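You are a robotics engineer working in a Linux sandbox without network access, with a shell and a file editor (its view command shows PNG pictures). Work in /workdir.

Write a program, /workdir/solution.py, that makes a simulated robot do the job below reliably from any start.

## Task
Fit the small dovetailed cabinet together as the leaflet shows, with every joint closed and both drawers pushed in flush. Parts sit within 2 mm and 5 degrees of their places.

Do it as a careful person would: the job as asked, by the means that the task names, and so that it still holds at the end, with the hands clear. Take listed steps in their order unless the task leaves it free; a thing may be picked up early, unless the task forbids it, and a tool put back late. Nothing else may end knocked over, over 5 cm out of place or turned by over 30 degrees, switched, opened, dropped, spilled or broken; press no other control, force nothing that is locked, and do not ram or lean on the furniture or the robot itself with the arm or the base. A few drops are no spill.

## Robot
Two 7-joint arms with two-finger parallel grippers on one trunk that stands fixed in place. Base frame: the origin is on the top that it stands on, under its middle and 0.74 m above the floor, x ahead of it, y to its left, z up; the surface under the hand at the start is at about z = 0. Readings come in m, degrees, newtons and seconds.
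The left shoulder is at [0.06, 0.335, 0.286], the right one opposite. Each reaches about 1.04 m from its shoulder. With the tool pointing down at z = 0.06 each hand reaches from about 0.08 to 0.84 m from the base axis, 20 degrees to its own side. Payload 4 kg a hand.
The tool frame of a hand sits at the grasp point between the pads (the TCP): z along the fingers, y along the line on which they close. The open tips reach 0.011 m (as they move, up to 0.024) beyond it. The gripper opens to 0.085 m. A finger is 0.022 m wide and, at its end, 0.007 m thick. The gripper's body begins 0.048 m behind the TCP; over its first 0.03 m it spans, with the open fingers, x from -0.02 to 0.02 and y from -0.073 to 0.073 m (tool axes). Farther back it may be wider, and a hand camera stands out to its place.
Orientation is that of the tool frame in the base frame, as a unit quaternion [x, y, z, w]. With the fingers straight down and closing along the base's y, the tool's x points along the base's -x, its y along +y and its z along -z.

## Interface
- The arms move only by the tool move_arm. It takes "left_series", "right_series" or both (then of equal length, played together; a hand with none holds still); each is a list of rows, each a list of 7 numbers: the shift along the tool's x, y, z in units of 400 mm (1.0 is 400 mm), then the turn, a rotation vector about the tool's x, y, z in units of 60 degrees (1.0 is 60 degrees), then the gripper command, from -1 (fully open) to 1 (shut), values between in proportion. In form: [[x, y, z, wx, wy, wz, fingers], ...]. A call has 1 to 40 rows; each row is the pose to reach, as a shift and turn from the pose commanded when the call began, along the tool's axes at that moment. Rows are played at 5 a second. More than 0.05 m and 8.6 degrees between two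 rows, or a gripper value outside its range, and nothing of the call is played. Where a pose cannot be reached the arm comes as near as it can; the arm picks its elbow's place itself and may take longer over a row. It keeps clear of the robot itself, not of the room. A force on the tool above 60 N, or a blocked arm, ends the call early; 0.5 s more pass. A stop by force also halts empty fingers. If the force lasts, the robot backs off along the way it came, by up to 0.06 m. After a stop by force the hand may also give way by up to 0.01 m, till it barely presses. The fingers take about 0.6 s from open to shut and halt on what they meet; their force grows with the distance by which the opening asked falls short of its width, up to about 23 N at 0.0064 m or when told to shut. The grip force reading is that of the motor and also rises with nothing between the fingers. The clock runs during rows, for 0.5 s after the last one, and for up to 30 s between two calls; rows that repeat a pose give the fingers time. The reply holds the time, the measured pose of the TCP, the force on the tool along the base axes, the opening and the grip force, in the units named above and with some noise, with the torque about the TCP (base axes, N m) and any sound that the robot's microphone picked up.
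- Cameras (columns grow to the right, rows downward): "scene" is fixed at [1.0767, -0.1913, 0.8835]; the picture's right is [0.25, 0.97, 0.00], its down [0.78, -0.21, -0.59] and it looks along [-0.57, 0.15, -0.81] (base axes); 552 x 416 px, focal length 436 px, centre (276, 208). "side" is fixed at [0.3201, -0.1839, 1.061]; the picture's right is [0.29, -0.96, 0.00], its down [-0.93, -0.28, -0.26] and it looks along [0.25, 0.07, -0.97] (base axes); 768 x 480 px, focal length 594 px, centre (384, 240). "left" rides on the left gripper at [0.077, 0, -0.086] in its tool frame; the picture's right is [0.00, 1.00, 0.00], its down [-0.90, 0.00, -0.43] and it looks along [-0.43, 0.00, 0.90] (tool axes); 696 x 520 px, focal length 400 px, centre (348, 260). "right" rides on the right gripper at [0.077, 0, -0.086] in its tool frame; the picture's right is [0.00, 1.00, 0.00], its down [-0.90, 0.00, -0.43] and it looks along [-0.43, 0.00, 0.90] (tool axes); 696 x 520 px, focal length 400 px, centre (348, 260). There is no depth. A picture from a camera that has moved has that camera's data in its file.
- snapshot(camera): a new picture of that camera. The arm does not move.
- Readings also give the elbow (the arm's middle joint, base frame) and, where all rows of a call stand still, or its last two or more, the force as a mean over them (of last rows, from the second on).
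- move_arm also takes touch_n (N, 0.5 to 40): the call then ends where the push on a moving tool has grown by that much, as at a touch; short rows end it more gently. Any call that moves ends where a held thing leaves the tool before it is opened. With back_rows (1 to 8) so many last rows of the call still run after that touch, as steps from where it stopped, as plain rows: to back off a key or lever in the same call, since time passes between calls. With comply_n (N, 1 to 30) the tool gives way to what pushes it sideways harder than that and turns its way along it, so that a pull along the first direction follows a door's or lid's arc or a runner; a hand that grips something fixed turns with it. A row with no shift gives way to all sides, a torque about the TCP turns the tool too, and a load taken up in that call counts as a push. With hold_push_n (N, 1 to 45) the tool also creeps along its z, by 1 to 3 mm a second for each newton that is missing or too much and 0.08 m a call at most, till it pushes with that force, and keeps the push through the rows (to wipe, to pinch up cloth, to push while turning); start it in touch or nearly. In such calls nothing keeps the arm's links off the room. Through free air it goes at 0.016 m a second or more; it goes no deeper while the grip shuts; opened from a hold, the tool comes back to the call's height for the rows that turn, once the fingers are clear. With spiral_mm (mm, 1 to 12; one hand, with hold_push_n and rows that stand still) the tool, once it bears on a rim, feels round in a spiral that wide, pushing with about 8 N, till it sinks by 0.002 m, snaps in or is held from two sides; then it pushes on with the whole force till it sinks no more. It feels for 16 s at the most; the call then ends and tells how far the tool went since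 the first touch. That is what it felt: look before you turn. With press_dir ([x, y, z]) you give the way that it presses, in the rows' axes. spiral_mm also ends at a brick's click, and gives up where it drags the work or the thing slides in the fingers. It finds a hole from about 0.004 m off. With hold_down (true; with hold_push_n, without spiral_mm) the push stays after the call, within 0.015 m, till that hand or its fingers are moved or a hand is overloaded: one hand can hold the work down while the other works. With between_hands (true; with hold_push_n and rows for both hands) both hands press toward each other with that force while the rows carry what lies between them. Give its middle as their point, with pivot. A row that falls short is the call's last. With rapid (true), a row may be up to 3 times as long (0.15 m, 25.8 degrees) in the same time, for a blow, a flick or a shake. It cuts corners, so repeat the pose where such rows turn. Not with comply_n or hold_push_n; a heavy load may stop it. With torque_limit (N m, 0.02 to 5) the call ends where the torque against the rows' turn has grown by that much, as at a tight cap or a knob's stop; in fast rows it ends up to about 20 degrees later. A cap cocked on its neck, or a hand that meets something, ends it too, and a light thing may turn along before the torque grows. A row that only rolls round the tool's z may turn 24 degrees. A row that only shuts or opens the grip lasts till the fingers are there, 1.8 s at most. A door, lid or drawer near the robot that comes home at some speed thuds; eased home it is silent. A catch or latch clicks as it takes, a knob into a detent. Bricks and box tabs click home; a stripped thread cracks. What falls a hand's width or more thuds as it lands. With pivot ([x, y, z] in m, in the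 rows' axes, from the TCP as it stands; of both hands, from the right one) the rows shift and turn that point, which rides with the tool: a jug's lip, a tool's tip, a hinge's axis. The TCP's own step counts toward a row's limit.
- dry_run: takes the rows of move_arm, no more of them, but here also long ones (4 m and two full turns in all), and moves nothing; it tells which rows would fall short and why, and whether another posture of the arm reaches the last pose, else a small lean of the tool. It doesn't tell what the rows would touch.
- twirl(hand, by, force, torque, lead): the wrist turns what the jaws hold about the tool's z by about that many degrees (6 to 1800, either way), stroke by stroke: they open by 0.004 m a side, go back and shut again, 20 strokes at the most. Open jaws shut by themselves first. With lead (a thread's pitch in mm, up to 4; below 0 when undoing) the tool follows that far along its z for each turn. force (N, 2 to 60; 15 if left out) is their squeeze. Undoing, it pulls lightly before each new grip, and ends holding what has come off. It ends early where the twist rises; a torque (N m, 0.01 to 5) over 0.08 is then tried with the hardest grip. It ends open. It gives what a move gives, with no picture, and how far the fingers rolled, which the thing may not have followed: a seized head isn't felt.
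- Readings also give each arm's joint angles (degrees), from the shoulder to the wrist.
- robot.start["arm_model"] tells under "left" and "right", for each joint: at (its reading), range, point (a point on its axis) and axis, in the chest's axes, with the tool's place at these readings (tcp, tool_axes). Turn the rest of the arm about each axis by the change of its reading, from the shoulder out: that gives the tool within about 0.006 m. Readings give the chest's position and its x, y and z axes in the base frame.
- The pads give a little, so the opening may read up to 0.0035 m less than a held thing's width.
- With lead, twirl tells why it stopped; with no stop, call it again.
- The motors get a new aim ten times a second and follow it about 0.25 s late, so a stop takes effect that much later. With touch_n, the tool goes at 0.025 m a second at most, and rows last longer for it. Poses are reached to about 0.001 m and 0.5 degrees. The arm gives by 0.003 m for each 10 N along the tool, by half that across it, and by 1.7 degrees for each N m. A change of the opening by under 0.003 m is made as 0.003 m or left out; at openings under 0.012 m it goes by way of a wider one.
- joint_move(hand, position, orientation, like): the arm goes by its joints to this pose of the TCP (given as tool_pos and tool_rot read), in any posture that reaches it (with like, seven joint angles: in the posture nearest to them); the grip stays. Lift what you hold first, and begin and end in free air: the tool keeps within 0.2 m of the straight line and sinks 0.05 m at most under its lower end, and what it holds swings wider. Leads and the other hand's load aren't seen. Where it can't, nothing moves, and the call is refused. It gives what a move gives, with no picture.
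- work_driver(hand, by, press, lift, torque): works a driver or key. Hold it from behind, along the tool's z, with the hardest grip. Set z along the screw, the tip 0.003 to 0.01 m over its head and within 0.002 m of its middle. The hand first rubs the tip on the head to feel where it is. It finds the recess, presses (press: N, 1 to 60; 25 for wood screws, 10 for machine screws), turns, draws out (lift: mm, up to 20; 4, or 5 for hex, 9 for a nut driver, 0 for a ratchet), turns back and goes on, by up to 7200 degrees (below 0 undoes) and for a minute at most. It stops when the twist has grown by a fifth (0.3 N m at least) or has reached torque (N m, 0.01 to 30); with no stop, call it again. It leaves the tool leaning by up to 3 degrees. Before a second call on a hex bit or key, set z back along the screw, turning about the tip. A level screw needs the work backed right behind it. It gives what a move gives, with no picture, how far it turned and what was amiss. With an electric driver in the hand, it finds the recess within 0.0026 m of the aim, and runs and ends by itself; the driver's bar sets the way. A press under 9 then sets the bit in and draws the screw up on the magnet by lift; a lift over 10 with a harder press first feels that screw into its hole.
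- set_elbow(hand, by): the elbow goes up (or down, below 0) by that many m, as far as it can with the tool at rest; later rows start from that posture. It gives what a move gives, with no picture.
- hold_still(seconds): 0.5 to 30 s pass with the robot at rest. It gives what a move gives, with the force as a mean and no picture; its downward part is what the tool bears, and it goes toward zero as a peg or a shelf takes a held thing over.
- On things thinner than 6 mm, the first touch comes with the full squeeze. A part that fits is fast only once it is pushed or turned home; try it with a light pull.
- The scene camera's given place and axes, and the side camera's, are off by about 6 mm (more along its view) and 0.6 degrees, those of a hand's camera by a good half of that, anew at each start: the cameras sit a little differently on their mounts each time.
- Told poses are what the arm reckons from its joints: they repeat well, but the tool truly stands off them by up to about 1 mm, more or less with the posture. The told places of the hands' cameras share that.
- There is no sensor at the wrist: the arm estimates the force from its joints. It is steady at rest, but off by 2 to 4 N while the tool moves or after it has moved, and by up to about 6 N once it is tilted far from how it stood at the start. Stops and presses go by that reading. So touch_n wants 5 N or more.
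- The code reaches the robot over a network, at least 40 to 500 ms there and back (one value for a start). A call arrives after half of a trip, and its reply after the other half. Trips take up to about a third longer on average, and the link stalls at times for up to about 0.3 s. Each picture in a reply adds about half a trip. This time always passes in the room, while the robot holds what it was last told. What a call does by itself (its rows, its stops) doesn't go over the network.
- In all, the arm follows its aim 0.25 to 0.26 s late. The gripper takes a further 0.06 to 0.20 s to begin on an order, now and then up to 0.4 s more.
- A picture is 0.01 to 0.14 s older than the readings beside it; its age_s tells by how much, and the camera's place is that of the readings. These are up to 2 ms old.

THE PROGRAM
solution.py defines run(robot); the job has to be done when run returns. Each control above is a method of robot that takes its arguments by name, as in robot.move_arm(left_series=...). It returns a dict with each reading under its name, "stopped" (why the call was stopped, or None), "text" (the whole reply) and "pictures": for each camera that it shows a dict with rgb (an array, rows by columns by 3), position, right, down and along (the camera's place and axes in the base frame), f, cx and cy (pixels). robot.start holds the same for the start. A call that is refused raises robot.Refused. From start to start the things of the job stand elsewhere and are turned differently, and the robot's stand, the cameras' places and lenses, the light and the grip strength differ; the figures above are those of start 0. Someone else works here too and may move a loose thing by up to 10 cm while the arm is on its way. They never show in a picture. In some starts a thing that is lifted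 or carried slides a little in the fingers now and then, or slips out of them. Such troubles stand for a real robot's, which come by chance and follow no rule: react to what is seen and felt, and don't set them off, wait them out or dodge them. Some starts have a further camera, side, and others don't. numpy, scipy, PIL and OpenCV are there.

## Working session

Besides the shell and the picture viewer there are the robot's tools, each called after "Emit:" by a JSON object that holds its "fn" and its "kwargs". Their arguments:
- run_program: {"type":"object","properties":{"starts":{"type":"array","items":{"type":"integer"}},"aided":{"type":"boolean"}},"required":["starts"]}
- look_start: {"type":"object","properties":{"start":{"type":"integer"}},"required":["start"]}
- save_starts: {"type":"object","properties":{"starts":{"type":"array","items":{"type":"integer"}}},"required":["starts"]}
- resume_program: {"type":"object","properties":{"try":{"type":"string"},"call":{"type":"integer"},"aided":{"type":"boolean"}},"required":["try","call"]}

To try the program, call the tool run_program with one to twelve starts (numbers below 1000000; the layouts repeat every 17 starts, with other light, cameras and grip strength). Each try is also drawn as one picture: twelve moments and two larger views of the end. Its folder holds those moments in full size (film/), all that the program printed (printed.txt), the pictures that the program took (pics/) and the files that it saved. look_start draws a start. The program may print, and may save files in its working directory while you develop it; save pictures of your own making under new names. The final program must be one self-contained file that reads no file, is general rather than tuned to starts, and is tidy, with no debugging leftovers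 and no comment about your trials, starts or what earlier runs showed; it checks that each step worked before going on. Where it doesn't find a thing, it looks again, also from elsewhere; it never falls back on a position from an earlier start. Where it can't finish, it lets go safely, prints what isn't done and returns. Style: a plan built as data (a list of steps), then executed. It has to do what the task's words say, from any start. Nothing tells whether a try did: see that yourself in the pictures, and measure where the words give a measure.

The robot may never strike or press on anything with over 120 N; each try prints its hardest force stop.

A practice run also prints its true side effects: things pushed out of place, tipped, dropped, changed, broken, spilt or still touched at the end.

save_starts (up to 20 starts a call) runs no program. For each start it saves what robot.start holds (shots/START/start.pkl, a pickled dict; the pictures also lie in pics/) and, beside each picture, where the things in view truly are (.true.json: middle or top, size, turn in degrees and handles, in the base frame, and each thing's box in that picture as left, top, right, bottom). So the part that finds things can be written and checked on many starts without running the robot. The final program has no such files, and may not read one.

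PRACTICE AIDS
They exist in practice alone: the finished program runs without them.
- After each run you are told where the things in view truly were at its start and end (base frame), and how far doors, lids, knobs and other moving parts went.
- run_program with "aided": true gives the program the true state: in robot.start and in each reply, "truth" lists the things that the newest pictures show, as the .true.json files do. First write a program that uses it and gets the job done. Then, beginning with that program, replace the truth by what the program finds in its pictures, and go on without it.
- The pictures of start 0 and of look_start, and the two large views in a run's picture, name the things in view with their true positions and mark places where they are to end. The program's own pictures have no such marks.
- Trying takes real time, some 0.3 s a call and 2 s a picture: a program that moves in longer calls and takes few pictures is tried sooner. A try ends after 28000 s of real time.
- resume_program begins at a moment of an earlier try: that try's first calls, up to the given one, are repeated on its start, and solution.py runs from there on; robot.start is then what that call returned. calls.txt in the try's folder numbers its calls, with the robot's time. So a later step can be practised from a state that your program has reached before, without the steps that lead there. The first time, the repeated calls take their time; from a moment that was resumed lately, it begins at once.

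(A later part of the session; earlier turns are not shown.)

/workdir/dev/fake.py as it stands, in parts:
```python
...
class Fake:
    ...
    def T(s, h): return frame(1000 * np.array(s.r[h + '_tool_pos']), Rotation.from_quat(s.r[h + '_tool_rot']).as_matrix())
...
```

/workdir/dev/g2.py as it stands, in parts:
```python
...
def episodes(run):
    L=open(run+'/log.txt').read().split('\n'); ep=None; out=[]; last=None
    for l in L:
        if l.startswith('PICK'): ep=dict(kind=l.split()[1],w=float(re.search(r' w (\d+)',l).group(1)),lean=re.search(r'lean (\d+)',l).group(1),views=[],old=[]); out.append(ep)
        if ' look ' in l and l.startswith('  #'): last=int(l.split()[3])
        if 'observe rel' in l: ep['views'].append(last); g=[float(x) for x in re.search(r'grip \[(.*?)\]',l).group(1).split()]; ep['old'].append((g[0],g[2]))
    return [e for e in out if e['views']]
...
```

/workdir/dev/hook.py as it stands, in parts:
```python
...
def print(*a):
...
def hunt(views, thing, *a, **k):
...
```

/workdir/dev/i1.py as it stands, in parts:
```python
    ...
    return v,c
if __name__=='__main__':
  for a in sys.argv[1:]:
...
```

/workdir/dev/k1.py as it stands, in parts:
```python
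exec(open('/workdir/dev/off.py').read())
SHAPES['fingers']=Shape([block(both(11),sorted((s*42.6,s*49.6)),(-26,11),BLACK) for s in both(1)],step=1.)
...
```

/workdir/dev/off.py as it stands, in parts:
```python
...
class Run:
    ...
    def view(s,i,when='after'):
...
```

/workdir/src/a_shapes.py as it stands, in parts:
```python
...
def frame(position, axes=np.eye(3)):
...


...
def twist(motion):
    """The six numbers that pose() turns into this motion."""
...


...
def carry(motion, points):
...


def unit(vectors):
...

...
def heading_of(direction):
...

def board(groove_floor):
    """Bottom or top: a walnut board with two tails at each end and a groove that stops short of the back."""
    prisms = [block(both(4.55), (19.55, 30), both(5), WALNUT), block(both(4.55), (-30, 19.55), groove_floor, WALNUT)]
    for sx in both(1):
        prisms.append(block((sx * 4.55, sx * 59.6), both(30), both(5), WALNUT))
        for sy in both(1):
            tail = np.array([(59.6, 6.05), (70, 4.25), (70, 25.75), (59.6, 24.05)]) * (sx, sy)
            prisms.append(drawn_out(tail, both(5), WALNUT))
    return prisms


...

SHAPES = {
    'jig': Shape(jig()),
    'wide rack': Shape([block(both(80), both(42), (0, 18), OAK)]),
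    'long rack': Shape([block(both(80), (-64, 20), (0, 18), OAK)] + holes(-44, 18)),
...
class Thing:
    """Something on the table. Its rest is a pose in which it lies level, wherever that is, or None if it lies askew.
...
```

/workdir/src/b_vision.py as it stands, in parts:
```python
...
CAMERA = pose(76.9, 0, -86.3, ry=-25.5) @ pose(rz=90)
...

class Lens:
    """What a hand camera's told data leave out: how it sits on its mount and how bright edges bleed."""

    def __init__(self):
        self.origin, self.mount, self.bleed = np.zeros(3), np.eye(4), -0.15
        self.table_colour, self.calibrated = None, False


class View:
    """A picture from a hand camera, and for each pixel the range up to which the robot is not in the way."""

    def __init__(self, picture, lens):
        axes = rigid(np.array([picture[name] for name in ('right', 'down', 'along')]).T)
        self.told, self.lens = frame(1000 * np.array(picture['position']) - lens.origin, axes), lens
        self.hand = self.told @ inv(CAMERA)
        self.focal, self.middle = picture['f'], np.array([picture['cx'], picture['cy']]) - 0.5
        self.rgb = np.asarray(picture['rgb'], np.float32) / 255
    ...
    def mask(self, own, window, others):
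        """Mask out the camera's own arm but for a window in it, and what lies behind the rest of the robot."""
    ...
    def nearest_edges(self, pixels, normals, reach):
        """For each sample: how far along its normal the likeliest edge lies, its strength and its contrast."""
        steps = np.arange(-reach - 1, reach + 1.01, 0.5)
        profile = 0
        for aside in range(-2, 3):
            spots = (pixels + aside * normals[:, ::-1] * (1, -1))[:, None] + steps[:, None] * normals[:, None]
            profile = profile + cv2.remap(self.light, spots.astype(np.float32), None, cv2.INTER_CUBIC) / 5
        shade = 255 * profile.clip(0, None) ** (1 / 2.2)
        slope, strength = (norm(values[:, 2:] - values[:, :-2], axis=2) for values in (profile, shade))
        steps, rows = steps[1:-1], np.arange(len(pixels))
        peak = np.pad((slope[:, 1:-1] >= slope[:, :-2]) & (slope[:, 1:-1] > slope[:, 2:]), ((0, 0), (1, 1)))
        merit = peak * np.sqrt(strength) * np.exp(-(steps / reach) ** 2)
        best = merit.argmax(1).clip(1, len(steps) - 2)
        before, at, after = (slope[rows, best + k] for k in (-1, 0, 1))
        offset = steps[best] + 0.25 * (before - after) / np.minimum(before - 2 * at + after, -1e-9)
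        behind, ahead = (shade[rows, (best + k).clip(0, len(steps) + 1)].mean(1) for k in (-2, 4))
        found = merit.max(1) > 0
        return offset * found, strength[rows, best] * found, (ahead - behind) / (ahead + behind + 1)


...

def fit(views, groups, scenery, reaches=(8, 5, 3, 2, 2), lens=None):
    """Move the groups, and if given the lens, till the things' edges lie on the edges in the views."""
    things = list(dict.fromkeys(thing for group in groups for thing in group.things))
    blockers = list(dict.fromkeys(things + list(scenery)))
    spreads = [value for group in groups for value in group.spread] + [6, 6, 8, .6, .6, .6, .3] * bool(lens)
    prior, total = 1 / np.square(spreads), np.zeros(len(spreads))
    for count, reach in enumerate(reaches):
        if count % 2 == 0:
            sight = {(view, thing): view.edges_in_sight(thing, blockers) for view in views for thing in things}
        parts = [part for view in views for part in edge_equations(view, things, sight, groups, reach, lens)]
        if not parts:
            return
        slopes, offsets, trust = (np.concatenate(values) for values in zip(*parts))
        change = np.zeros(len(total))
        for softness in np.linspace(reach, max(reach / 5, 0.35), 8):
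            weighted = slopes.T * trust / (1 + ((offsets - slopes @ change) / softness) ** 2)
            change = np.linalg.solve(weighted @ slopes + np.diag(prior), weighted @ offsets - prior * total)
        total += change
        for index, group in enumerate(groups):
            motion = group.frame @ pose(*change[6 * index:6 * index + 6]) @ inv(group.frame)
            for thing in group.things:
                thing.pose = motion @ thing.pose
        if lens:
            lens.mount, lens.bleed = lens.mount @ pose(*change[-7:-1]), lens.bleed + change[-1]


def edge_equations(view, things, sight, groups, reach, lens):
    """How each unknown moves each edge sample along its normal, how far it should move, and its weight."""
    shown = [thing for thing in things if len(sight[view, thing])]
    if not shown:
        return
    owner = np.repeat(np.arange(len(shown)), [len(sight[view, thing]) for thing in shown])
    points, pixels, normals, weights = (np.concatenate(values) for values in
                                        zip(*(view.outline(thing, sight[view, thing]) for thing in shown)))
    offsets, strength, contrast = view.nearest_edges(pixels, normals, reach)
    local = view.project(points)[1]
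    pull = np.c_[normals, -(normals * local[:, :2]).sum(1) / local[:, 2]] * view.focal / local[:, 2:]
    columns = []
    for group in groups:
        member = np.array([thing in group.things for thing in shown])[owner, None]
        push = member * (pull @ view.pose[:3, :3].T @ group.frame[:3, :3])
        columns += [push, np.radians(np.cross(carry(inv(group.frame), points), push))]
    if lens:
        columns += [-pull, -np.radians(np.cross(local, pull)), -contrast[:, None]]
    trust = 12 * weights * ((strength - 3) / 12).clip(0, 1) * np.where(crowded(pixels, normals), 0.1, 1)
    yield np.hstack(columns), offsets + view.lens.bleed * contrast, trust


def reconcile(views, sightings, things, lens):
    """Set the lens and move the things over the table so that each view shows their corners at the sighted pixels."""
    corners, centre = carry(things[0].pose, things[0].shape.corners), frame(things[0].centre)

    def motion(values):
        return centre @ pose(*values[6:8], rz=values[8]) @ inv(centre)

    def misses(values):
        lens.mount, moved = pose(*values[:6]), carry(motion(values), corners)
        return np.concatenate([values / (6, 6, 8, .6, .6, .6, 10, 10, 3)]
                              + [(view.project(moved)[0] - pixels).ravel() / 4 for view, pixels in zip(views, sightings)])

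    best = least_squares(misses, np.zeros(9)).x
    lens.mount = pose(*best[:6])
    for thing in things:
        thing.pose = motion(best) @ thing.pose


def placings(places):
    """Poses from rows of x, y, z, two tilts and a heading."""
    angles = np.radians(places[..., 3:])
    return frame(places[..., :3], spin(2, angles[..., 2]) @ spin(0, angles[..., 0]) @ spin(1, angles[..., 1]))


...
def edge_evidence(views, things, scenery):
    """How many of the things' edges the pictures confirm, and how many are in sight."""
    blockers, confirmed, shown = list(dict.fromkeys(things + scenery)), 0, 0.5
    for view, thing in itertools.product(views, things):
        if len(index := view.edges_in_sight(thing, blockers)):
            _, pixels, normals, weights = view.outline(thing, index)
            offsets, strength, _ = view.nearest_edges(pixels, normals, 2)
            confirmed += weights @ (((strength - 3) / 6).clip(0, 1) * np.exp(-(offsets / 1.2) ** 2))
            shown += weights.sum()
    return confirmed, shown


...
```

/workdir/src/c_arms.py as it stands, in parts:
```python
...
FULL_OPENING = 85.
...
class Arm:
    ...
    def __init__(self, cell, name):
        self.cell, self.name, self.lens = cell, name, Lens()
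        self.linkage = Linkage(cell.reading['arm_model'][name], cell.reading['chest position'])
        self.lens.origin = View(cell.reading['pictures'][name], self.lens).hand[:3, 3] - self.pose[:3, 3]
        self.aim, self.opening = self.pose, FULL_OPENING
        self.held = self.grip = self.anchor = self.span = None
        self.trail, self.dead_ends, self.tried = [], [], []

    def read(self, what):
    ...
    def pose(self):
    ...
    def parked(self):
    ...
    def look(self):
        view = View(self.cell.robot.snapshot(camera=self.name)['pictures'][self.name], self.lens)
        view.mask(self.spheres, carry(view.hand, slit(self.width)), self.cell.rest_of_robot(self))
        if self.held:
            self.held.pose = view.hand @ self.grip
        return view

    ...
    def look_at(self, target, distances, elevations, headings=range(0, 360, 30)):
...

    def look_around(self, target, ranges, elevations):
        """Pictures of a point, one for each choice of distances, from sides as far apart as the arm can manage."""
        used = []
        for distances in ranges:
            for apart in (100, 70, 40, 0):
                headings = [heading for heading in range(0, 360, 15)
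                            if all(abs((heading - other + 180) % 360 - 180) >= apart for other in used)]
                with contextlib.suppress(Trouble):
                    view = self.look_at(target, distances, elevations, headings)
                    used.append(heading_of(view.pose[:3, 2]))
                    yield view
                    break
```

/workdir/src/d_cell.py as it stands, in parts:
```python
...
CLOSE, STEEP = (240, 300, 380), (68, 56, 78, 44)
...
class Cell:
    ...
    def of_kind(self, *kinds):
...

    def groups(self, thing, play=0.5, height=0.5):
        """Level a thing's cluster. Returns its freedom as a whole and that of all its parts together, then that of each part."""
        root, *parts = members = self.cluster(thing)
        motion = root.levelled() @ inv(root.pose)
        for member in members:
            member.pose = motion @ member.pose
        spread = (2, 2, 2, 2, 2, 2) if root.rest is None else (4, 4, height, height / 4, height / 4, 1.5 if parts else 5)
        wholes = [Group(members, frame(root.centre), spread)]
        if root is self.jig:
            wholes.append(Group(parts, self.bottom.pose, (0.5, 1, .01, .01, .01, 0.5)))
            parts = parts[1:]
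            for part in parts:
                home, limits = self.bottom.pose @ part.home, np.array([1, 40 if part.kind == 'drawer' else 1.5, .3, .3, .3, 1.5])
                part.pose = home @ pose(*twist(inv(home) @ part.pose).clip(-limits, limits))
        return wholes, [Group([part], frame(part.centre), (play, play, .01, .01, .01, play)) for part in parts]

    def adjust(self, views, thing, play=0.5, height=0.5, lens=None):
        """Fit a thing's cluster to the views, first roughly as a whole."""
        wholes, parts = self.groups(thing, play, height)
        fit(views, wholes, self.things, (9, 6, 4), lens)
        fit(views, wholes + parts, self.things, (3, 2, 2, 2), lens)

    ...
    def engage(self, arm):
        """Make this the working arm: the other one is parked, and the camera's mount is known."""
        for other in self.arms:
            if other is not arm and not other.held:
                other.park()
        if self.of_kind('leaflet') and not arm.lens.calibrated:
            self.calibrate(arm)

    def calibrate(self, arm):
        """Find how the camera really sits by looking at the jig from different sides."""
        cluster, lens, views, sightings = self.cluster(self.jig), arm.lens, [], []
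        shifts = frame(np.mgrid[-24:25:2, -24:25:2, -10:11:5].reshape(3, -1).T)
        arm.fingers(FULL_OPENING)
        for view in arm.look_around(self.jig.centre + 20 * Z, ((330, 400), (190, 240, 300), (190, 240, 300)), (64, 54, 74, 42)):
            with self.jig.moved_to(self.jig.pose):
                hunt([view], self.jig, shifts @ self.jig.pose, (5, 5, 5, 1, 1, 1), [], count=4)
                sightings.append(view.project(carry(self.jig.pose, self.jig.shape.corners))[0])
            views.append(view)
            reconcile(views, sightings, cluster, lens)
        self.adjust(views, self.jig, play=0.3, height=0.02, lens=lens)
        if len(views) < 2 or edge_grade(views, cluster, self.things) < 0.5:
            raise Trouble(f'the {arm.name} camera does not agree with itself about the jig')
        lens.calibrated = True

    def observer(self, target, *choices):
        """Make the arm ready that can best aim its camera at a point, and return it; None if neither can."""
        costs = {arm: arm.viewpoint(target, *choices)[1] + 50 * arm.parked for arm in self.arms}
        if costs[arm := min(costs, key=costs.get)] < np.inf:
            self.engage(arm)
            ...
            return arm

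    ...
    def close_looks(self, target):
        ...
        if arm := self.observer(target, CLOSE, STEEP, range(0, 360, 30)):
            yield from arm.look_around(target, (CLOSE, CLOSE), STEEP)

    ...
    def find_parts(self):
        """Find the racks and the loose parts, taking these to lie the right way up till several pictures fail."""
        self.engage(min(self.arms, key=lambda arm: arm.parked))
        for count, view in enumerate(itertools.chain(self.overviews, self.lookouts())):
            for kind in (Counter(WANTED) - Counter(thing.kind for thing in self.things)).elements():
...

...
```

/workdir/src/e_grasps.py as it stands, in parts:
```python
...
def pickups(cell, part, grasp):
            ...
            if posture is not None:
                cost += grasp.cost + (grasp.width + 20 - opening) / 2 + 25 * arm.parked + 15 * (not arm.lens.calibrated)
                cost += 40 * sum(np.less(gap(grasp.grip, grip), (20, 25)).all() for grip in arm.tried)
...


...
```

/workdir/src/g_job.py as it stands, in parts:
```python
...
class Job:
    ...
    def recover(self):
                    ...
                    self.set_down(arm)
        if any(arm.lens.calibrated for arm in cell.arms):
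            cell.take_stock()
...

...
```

View /workdir/pics/v.png

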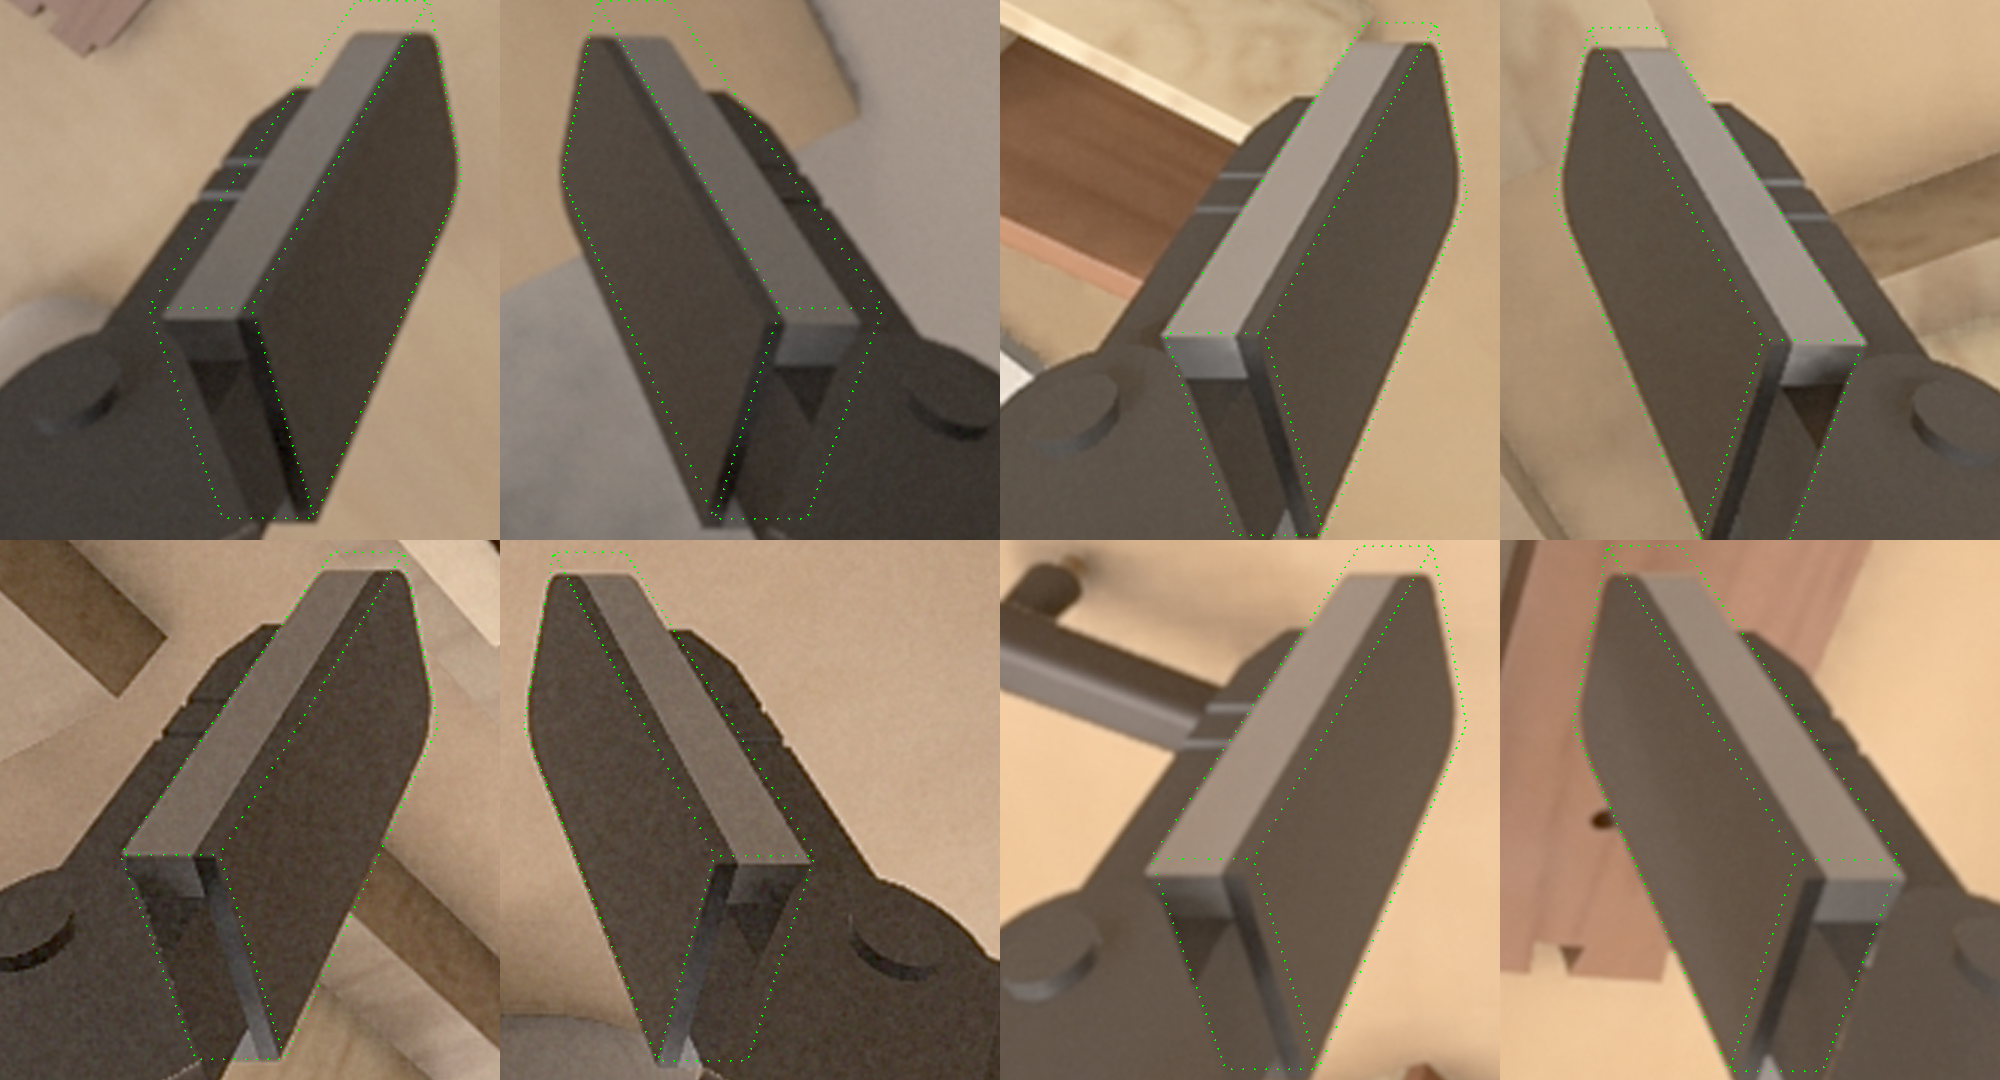

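```bash
cd /workdir && cat > dev/k2.py <<'E'
exec(open('/workdir/dev/off.py').read())
import re
# free fit of finger edge lines over many pictures
def load():
    out=[]
    for r in sorted(glob.glob('/workdir/runs/016_*')+glob.glob('/workdir/runs/020_*')):
        R=Run(r); L=open(r+'/log.txt').read()
        for arm in ('right','left'):
            m=re.search(r'LENS %s \[(.*?)\]'%arm,L)
            if not m: continue
            looks=re.findall(r'%s look (\d+)'%arm[0],L[:m.start()])[-3:]
            for i in looks:
                v,_=R.view(int(i)); out.append((r[-12:],arm,int(i),v,np.array(m.group(1).split(),float)))
    return out
def lines(p):
    yo,yi,zt,zr,yp,xp,zp=p
    L=[((11,yo,zr+2),(11,yo,zt-1)),((11,yi,zr+2),(11,yi,zt-1)),((11,yi+.8,zt),(11,yo-.8,zt)),((11,yi+.8,zr),(11,yo-.8,zr)),((xp,yp,zr+2),(xp,yp,zt-5)),((-6,yp,zp),(8,yp,zp))]
    L=np.array(L,float); L=np.vstack([L,L*(1,-1,1)]); s=np.linspace(0,1,10)[None,:,None]
    return (L[:,:1]+s*(L[:,1:]-L[:,:1])).reshape(-1,3),np.repeat(unit(L[:,1]-L[:,0]),10,axis=0)
def proj(v,m,pts):
    loc=carry(inv(CAMERA@pose(*m)),pts); return loc[:,:2]/loc[:,2:]*v.focal+v.middle
def meas(v,m,p,reach):
    pts,d=lines(p); px=proj(v,m,pts); n=unit(proj(v,m,pts+d)-px)[:,::-1]*(1,-1)
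    off,st,con=v.nearest_edges(px,n,reach); return px+n*off[:,None],n,((st-2)/8).clip(0,1),con
def solve(v,m,p,reaches):
    for reach in reaches:
        e=meas(v,m,p,reach)
        m=least_squares(lambda m:np.r_[e[2]*((proj(v,m,lines(p)[0])-e[0])*e[1]).sum(1),.3*m/(4,4,5,.4,.4,.4)],m,loss='cauchy',f_scale=max(.3,reach/5)).x
    return m,e
if __name__=='__main__':
    D=load(); p=np.array([49.4,44.3,8.5,-26.5,42.6,-11,8.5]); M=[d[4].copy() for d in D]
    for it in range(4):
        E=[]
        for k,d in enumerate(D):
            M[k],e=solve(d[3],M[k],p,(9,6,4,3) if it<2 else (3,2)); E.append(e)
        res=lambda p,M:np.array([e[2]*((proj(d[3],m,lines(p)[0])-e[0])*e[1]).sum(1) for d,m,e in zip(D,M,E)])
        # shared dims and a shared change of all mounts
        def f(x):
            q=p+np.r_[x[:4],0,0,x[4]]; return np.r_[res(q,[m+np.r_[0,x[5:8],0,0] for m in M]).ravel(),x*.3]
        x=least_squares(f,np.zeros(8),loss='cauchy',f_scale=.4).x; p=p+np.r_[x[:4],0,0,x[4]]; M=[m+np.r_[0,x[5:8],0,0] for m in M]
        r=res(p,M).reshape(len(D),12,10); print(p,'med',np.median(r,axis=(0,2)),'mad',np.median(abs(r),axis=(0,2)),flush=True)
    c=inv(CAMERA)[:3,3]
    for d,m in zip(D,M):
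        print(d[0],d[1],d[2],m,'jig',d[4],'tcp diff',carry(CAMERA@pose(*m)@inv(pose(*d[4])),c[None])[0])
    pickle.dump((p,M),open('/tmp/k2.pkl','wb'))
E
OMP_NUM_THREADS=1 python3 dev/k2.py | cut -c1-200
```

```text
[ 49.18  44.15   7.47 -26.78  42.6  -11.     9.08] med [ 0.02  0.03 -0.02  0.02  0.02  0.    0.   -0.   -0.02  0.   -0.02  0.  ] mad [0.12 0.12 0.16 0.14 0.1  0.   0.13 0.12 0.14 0.15 0.11 0.  ]
[ 49.16  44.14   7.07 -27.    42.6  -11.    10.49] med [ 0.    0.   -0.02  0.01  0.   -0.01 -0.    0.   -0.02  0.01 -0.   -0.01] mad [0.06 0.05 0.09 0.05 0.05 0.09 0.06 0.05 0.06 0.05 0.05 0.1 ]
[ 49.16  44.14   7.03 -27.    42.6  -11.    10.48] med [ 0.01  0.   -0.02  0.01  0.   -0.02 -0.    0.   -0.01  0.01  0.    0.  ] mad [0.06 0.04 0.08 0.04 0.04 0.06 0.05 0.04 0.05 0.05 0.05 0.06]
[ 49.16  44.14   7.01 -27.    42.6  -11.    10.48] med [ 0.01  0.   -0.02  0.01  0.01 -0.01 -0.01  0.   -0.01  0.01  0.    0.  ] mad [0.06 0.04 0.08 0.04 0.05 0.06 0.05 0.04 0.05 0.05 0.05 0.06]
/016_start43 right 12 [-0.35 -0.55 -1.56  0.17 -0.11 -0.17] jig [-0.83  0.04 -1.7   0.54  0.02 -0.37] tcp diff [-0.09  0.11 -0.12]
/016_start43 right 13 [-0.7  -0.32 -1.62  0.32  0.01 -0.25] jig [-0.83  0.04 -1.7   0.54  0.02 -0.37] tcp diff [-0.05  0.04 -0.07]
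/016_start43 right 14 [-0.57 -0.25 -1.61  0.36 -0.03 -0.22] jig [-0.83  0.04 -1.7   0.54  0.02 -0.37] tcp diff [-0.06  0.08 -0.04]
/016_start44 right 2 [-0.65 -2.97  3.91  0.05  0.29  0.08] jig [-0.42 -3.3   3.63  0.05  0.27  0.14] tcp diff [-0.41 -0.16  0.11]
/016_start44 right 3 [-0.86 -3.11  3.93 -0.04  0.38  0.04] jig [-0.42 -3.3   3.63  0.05  0.27  0.14] tcp diff [-0.43 -0.18  0.06]
/016_start44 right 4 [-0.73 -3.04  3.92  0.    0.33  0.07] jig [-0.42 -3.3   3.63  0.05  0.27  0.14] tcp diff [-0.42 -0.16  0.08]
/016_start45 right 2 [ 2.55 -0.79  2.37 -0.05 -0.19  0.22] jig [ 2.07  0.18  1.53  0.28 -0.11 -0.01] tcp diff [0.03 0.19 0.74]
/016_start45 right 3 [ 2.43 -0.76  2.35 -0.02 -0.14  0.19] jig [ 2.07  0.18  1.53  0.28 -0.11 -0.01] tcp diff [0.06 0.19 0.75]
/016_start45 right 4 [ 2.48 -0.71  2.34  0.01 -0.17  0.19] jig [ 2.07  0.18  1.53  0.28 -0.11 -0.01] tcp diff [0.06 0.18 0.76]
/016_start46 right 2 [-0.74 -1.99 -0.96 -0.02 -0.08 -0.31] jig [-0.83 -2.87 -1.04 -0.21 -0.03 -0.3 ] tcp diff [-0.55  0.   -0.05]
/016_start46 right 3 [-0.83 -1.97 -0.96 -0.01 -0.05 -0.33] jig [-0.83 -2.87 -1.04 -0.21 -0.03 -0.3 ] tcp diff [-0.55 -0.02 -0.04]
/016_start46 right 4 [-0.62 -2.16 -0.92 -0.13 -0.12 -0.28] jig [-0.83 -2.87 -1.04 -0.21 -0.03 -0.3 ] tcp diff [-0.58  0.01 -0.08]
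/016_start46 left 72 [ 0.54  0.73 -5.89  0.22  0.02 -0.11] jig [ 1.13  0.86 -5.98  0.34  0.03 -0.16] tcp diff [-0.11 -0.64 -0.03]
/016_start46 left 73 [ 0.52  0.7  -5.9   0.21  0.03 -0.12] jig [ 1.13  0.86 -5.98  0.34  0.03 -0.16] tcp diff [-0.1  -0.64 -0.04]
/016_start46 left 74 [ 0.55  0.7  -5.91  0.2   0.02 -0.11] jig [ 1.13  0.86 -5.98  0.34  0.03 -0.16] tcp diff [-0.1  -0.63 -0.05]
/016_start47 right 7 [ 1.27 -0.14 -3.41  0.17  0.   -0.17] jig [ 0.53  0.37 -3.89  0.27  0.15 -0.35] tcp diff [0.09 0.35 0.51]
/016_start47 right 8 [ 1.05 -0.02 -3.41  0.25  0.08 -0.2 ] jig [ 0.53  0.37 -3.89  0.27  0.15 -0.35] tcp diff [0.11 0.29 0.57]
/016_start47 right 9 [ 1.23  0.02 -3.43  0.27  0.01 -0.17] jig [ 0.53  0.37 -3.89  0.27  0.15 -0.35] tcp diff [0.12 0.32 0.57]
/016_start48 right 8 [ 0.64  0.87 -3.2   0.22 -0.25 -0.03] jig [ 1.26  0.9  -3.91  0.17 -0.41  0.6 ] tcp diff [-0.21  0.05  0.72]
/016_start48 right 9 [ 0.77  0.54 -3.16  0.01 -0.29 -0.  ] jig [ 1.26  0.9  -3.91  0.17 -0.41  0.6 ] tcp diff [-0.25  0.07  0.61]
/016_start48 right 10 [ 0.71  0.58 -3.15  0.03 -0.25 -0.03] jig [ 1.26  0.9  -3.91  0.17 -0.41  0.6 ] tcp diff [-0.26  0.11  0.64]
/016_start49 right 2 [ 3.17 -0.93 -1.84 -0.03 -0.29 -0.18] jig [ 2.97 -1.08 -1.49  0.08 -0.2   0.03] tcp diff [-0.17  0.14 -0.54]
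/016_start49 right 3 [ 2.81 -0.7  -1.89  0.12 -0.16 -0.26] jig [ 2.97 -1.08 -1.49  0.08 -0.2   0.03] tcp diff [-0.13  0.09 -0.48]
/016_start49 right 4 [ 3.15 -0.84 -1.82  0.02 -0.29 -0.2 ] jig [ 2.97 -1.08 -1.49  0.08 -0.2   0.03] tcp diff [-0.17  0.13 -0.49]
/016_start51 right 2 [-0.29  1.47  2.5   0.27  0.15 -0.29] jig [-0.69  1.    2.42  0.2   0.23 -0.31] tcp diff [-0.36  0.25 -0.04]
/016_start51 right 3 [-0.19  1.43  2.5   0.25  0.12 -0.28] jig [-0.69  1.    2.42  0.2   0.23 -0.31] tcp diff [-0.35  0.27 -0.05]
/016_start51 right 4 [-0.33  1.49  2.51  0.28  0.17 -0.31] jig [-0.69  1.    2.42  0.2   0.23 -0.31] tcp diff [-0.36  0.25 -0.02]
/016_start51 left 37 [ 1.73 -0.53  2.25  0.03 -0.21 -0.01] jig [ 2.14 -1.06  2.43 -0.01 -0.32  0.29] tcp diff [-0.36 -0.02 -0.34]
/016_start51 left 38 [ 1.78 -0.62  2.27 -0.03 -0.23  0.  ] jig [ 2.14 -1.06  2.43 -0.01 -0.32  0.29] tcp diff [-0.37 -0.03 -0.37]
/016_start51 left 39 [ 1.81 -0.52  2.25  0.03 -0.26  0.01] jig [ 2.14 -1.06  2.43 -0.01 -0.32  0.29] tcp diff [-0.36 -0.05 -0.34]
/016_start59 right 2 [-1.34  2.86  0.49  0.25  0.25 -0.13] jig [-2.07  2.41  0.51  0.2   0.39 -0.64] tcp diff [-0.33  0.18 -0.14]
/016_start59 right 3 [-1.35  2.87  0.47  0.27  0.23 -0.12] jig [-2.07  2.41  0.51  0.2   0.39 -0.64] tcp diff [-0.31  0.15 -0.15]
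/016_start59 right 4 [-1.46  2.83  0.49  0.23  0.28 -0.15] jig [-2.07  2.41  0.51  0.2   0.39 -0.64] tcp diff [-0.33  0.15 -0.16]
/016_start67 right 6 [1.37 2.05 0.   0.29 0.07 0.05] jig [1.88 1.88 0.2  0.16 0.06 0.34] tcp diff [ 0.11 -0.34 -0.09]
/016_start67 right 7 [ 1.48  1.49  0.12 -0.08  0.03  0.09] jig [1.88 1.88 0.2  0.16 0.06 0.34] tcp diff [ 0.02 -0.31 -0.23]
/016_start67 right 8 [1.18 1.82 0.06 0.14 0.15 0.02] jig [1.88 1.88 0.2  0.16 0.06 0.34] tcp diff [ 0.07 -0.36 -0.13]
/016_start67 left 56 [-2.13  3.33  1.25  0.07 -0.43  0.06] jig [-1.77  2.28  1.48 -0.15 -0.38  0.03] tcp diff [-0.52 -0.47 -0.38]
/016_start67 left 57 [-2.22  3.38  1.27  0.09 -0.4   0.05] jig [-1.77  2.28  1.48 -0.15 -0.38  0.03] tcp diff [-0.54 -0.49 -0.35]
/016_start67 left 58 [-1.92  3.13  1.3  -0.06 -0.51  0.12] jig [-1.77  2.28  1.48 -0.15 -0.38  0.03] tcp diff [-0.57 -0.44 -0.42]
020_start103 right 3 [ 0.95  0.17 -0.92 -0.42 -0.3  -0.11] jig [ 0.72  0.01 -0.94 -0.31 -0.22 -0.21] tcp diff [-0.32  0.01 -0.2 ]
020_start103 right 4 [ 0.81  0.26 -0.97 -0.37 -0.25 -0.12] jig [ 0.72  0.01 -0.94 -0.31 -0.22 -0.21] tcp diff [-0.3  -0.02 -0.21]
020_start103 right 5 [ 0.75  0.28 -0.95 -0.36 -0.23 -0.14] jig [ 0.72  0.01 -0.94 -0.31 -0.22 -0.21] tcp diff [-0.31 -0.02 -0.19]
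020_start103 left 87 [-13.47  -4.74   6.65  -3.14   6.47  -1.21] jig [ 0.25 -1.51  1.98  0.33 -0.1   0.16] tcp diff [-3.58 -0.5   0.17]
020_start103 left 88 [-13.96  -5.14   6.63  -3.37   6.67  -1.34] jig [ 0.25 -1.51  1.98  0.33 -0.1   0.16] tcp diff [-3.48 -0.53 -0.04]
020_start103 left 89 [-13.88  -5.38   6.5   -3.47   6.67  -1.34] jig [ 0.25 -1.51  1.98  0.33 -0.1   0.16] tcp diff [-3.36 -0.46 -0.21]
020_start112 right 3 [-0.55 -0.4   2.16 -0.04 -0.4   0.02] jig [-0.8  -0.24  1.76 -0.05 -0.3   0.09] tcp diff [-0.01  0.1   0.45]
020_start112 right 4 [-0.87 -0.49  2.16 -0.1  -0.27 -0.05] jig [-0.8  -0.24  1.76 -0.05 -0.3   0.09] tcp diff [-0.02  0.07  0.4 ]
020_start112 right 5 [-0.77 -0.45  2.18 -0.08 -0.32 -0.02] jig [-0.8  -0.24  1.76 -0.05 -0.3   0.09] tcp diff [-0.03  0.05  0.43]
020_start114 right 2 [ 3.73  0.02  5.07 -0.03  0.01  0.12] jig [ 4.31  0.45  4.47  0.03 -0.06  0.57] tcp diff [ 0.01 -0.2   0.63]
020_start114 right 3 [3.55 0.13 5.01 0.05 0.09 0.07] jig [ 4.31  0.45  4.47  0.03 -0.06  0.57] tcp diff [ 0.05 -0.2   0.65]
020_start114 right 4 [ 3.66 -0.02  5.07 -0.05  0.05  0.1 ] jig [ 4.31  0.45  4.47  0.03 -0.06  0.57] tcp diff [ 0.01 -0.19  0.63]
020_start114 left 41 [-0.05 -0.29 -4.73  0.16  0.4  -0.27] jig [-1.13 -0.48 -4.62  0.21  0.68 -0.71] tcp diff [-0.21  0.27 -0.25]
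020_start114 left 42 [-0.25 -0.4  -4.69  0.09  0.49 -0.32] jig [-1.13 -0.48 -4.62  0.21  0.68 -0.71] tcp diff [-0.25  0.27 -0.27]
020_start114 left 43 [ 0.54 -0.29 -4.7   0.15  0.18 -0.14] jig [-1.13 -0.48 -4.62  0.21  0.68 -0.71] tcp diff [-0.23  0.34 -0.24]
020_start116 right 2 [-1.46  0.85  1.98  0.28  0.04  0.23] jig [-1.74  0.47  2.06  0.17  0.14  0.02] tcp diff [-0.15 -0.03 -0.08]
020_start116 right 3 [-1.8   0.69  2.03  0.17  0.18  0.14] jig [-1.74  0.47  2.06  0.17  0.14  0.02] tcp diff [-0.19 -0.06 -0.12]
020_start116 right 4 [-1.79  0.57  2.06  0.09  0.17  0.14] jig [-1.74  0.47  2.06  0.17  0.14  0.02] tcp diff [-0.21 -0.07 -0.15]
020_start116 left 52 [ 0.85 -0.07 -4.06  0.35  0.17  0.28] jig [-2.13 -0.87 -3.65  0.36  1.02 -1.6 ] tcp diff [-0.58  0.18 -0.73]
020_start116 left 53 [ 0.68  0.1  -4.16  0.46  0.21  0.23] jig [-2.13 -0.87 -3.65  0.36  1.02 -1.6 ] tcp diff [-0.52  0.13 -0.74]
020_start116 left 54 [ 0.81  0.04 -4.09  0.42  0.17  0.27] jig [-2.13 -0.87 -3.65  0.36  1.02 -1.6 ] tcp diff [-0.56  0.16 -0.7 ]
020_start118 right 2 [-1.01 -1.7   0.05  0.07 -0.08  0.28] jig [-0.34 -1.66 -0.11  0.23 -0.18  0.6 ] tcp diff [-0.26 -0.29 -0.06]
020_start118 right 3 [-0.88 -1.74  0.04  0.05 -0.12  0.3 ] jig [-0.34 -1.66 -0.11  0.23 -0.18  0.6 ] tcp diff [-0.26 -0.24 -0.08]
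020_start118 right 4 [-0.95 -1.71  0.05  0.06 -0.09  0.29] jig [-0.34 -1.66 -0.11  0.23 -0.18  0.6 ] tcp diff [-0.27 -0.26 -0.07]
020_start118 left 8 [-1.66  1.29 -2.7  -0.07  0.14 -0.33] jig [-0.5   1.76 -3.21  0.01 -0.16  0.45] tcp diff [ 0.09 -0.14  0.56]
020_start118 left 9 [-1.66  1.29 -2.71 -0.07  0.13 -0.33] jig [-0.5   1.76 -3.21  0.01 -0.16  0.45] tcp diff [ 0.1  -0.18  0.55]
020_start118 left 10 [-1.52  1.3  -2.66 -0.06  0.09 -0.3 ] jig [-0.5   1.76 -3.21  0.01 -0.16  0.45] tcp diff [ 0.08 -0.13  0.6 ]
```

```bash
cd /workdir && cp -r src dev/src_020 && cat dev/ed.py && python3 - <<'E'
exec(open('/workdir/dev/ed.py').read())
import re
def edit(p,pairs):
    s=open(p).read()
    for a,b in pairs:
        assert s.count(a)==1,(p,a,s.count(a))
        s=s.replace(a,b)
    open(p,'w').write(s)
def between(p,a,b):
    s=open(p).read(); i=s.index(a); return s[i:s.index(b,i)]
A,B,C,D,E_,F,G=['src/'+n for n in sorted(__import__('os').listdir('src'))]
edit(A,[("def board(groove_floor):",'''class Wires:
    """Bare edges that show from wherever the x axis points."""

    def __init__(self, lines, count=10):
        self.line = np.repeat(np.arange(len(lines)), count)
        self.stretch = (lines[self.line, 1] - lines[self.line, 0]) / count
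        self.edge = lines[self.line, 0] + self.stretch * (np.arange(len(self.line))[:, None] % count + 0.5)
        self.rounded, self.flanks = self.line < 0, np.tile(X, (len(self.line), 2, 1))
        self.low, self.high = self.edge.min(0), self.edge.max(0)

    @staticmethod
    def hides(points, eye):
        return np.zeros(len(points), bool)


def fingers():
    """The sharp edges of the fully open fingers in the tool frame: those of the metal's side, and two of the pad."""
    lines = np.array([[(11, y, -25), (11, y, 6)] for y in (44.14, 49.16)] + [[(11, 44.8, z), (11, 48.5, z)] for z in (-27, 7)]
                     + [[(-11, 42.6, -25), (-11, 42.6, 2)], [(-6, 42.6, 10.48), (8, 42.6, 10.48)]])
    return np.vstack([lines, lines * (1, -1, 1)])


def board(groove_floor):'''),
("SHAPES = {\n","SHAPES = {\n    'fingers': Wires(fingers()),\n")])
edit(B,[(between(B,'class Lens:','class View:'),'''class Lens:
    """What a hand camera's told data leave out: how it sits on its mount, and the colour that it gives the table."""

    def __init__(self):
        self.origin, self.mount, self.sightings, self.table_colour = np.zeros(3), np.eye(4), [], None

    def learn(self, view):
        """Tell the mount from where a picture has the fully open fingers, till a few pictures have told it."""
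        seen, shifts = Thing('fingers', view.hand), frame(np.mgrid[-12:13, -12:13, -12:13].reshape(3, -1).T[::2])
        if len(self.sightings) < 5 and hunt([view], seen, view.hand @ shifts, (5, 5, 5, 3, 3, 3), [], count=3) > 0.6:
            self.sightings.append(twist(inv(CAMERA) @ inv(seen.pose) @ view.pose))
            self.mount = pose(*np.median(self.sightings, axis=0))


'''),
("def fit(views, groups, scenery, reaches=(8, 5, 3, 2, 2), lens=None):\n    \"\"\"Move the groups, and if given the lens, till","def fit(views, groups, scenery, reaches=(8, 5, 3, 2, 2)):\n    \"\"\"Move the groups till"),
(" + [6, 6, 8, .6, .6, .6, .3] * bool(lens)",""),
("sight, groups, reach, lens)]","sight, groups, reach)]"),
("""        if lens:
            lens.mount, lens.bleed = lens.mount @ pose(*change[-7:-1]), lens.bleed + change[-1]
""",""),
("sight, groups, reach, lens):","sight, groups, reach):"),
("""    if lens:
        columns += [-pull, -np.radians(np.cross(local, pull)), -contrast[:, None]]
""",""),
("offsets, strength, contrast = view.nearest_edges(pixels, normals, reach)","offsets, strength = view.nearest_edges(pixels, normals, reach)"),
("offsets + view.lens.bleed * contrast, trust","offsets, trust"),
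(between(B,'def reconcile(','def placings('),''),
("lies, its strength and its contrast.","lies, and its strength."),
("""        behind, ahead = (shade[rows, (best + k).clip(0, len(steps) + 1)].mean(1) for k in (-2, 4))
""",""),
("strength[rows, best] * found, (ahead - behind) / (ahead + behind + 1)","strength[rows, best] * found"),
("offsets, strength, _ = view.nearest_edges","offsets, strength = view.nearest_edges"),
])
edit(C,[("""        self.lens.origin = View(cell.reading['pictures'][name], self.lens).hand[:3, 3] - self.pose[:3, 3]
""","""        self.lens.origin = View(cell.reading['pictures'][name], self.lens).hand[:3, 3] - self.pose[:3, 3]
        self.lens.learn(View(cell.reading['pictures'][name], self.lens))
"""),
("""        view.mask(self.spheres""","""        if self.opening == FULL_OPENING:
            self.lens.learn(view)
        view.mask(self.spheres"""),
(between(C,'    def look_around(','# ---') if '# ---' in open(C).read()[200:] else open(C).read()[open(C).read().index('    def look_around('):],'''    def look_around(self, target, distances, elevations):
        """Up to two pictures of a point, from sides as far apart as the arm can manage."""
        yield (view := self.look_at(target, distances, elevations))
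        for apart in (100, 70, 40):
            with contextlib.suppress(Trouble):
                yield self.look_at(target, distances, elevations, heading_of(view.pose[:3, 2]) + np.arange(apart, 361 - apart, 15))
                return

''')])
edit(D,[(between(D,'    def calibrate(','    def observer('),''),
("""the other one is parked, and the camera's mount is known.\"\"\"""","""the other one is parked.\"\"\""""),
("""        if self.of_kind('leaflet') and not arm.lens.calibrated:
            self.calibrate(arm)
""",""),
("def adjust(self, views, thing, play=0.5, height=0.5, lens=None):","def adjust(self, views, thing, play=0.5):"),
("self.groups(thing, play, height)","self.groups(thing, play)"),
("(9, 6, 4), lens)","(9, 6, 4))"),("(3, 2, 2, 2), lens)","(3, 2, 2, 2))"),
("def groups(self, thing, play=0.5, height=0.5):","def groups(self, thing, play=0.5):"),
("(4, 4, height, height / 4, height / 4, 1.5 if parts else 5)","(4, 4, .5, .12, .12, 1.5 if parts else 5)"),
("arm.look_around(target, (CLOSE, CLOSE), STEEP)","arm.look_around(target, CLOSE, STEEP)"),
("        self.engage(min(self.arms, key=lambda arm: arm.parked))\n",""),
])
edit(E_,[(" + 15 * (not arm.lens.calibrated)","")])
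edit(G,[("if any(arm.lens.calibrated for arm in cell.arms):","if cell.of_kind('leaflet'):")])
E
grep -n "least_squares\|calibrated\|bleed" src/*.py dev/hook.py dev/off.py dev/f1.py | cut -c1-140
```

```text
def sub(p,a,b):
    p='/workdir/'+('' if '/' in p else 'src/')+p; s=open(p).read(); assert a in s,(p,a); open(p,'w').write(s.replace(a,b))
def cut(p,a,b,new):
    p='/workdir/'+('' if '/' in p else 'src/')+p; s=open(p).read(); i=s.index(a); j=s.index(b,i+1) if b else len(s); open(p,'w').write(s[:i]+new+s[j:])
src/a_shapes.py:15:from scipy.optimize import least_squares
dev/hook.py:43:        DEV['views'].append(dict(n=v.n, arm=v.arm, told=v.told, focal=v.focal, middle=v.middle, free=np.packbits(v.free), ran
dev/hook.py:46:_wrap(Cell, 'calibrate', lambda r, c, arm: print('LENS', arm.name, twist(arm.lens.mount), round(arm.lens.bleed, 2), 'jig', tw
dev/off.py:34:        d=dict(s.d[i]); rgb=cv2.imread(s.file(i))[:,:,::-1]; L=Lens(); L.mount,L.bleed,L.table_colour=d['mount'],d['bleed'],d[
dev/f1.py:6:    Cell.measure=measure; Cell.calibrate=lambda c,arm:setattr(arm.lens,'calibrated',True); Arm.follow=lambda a,v:None
```

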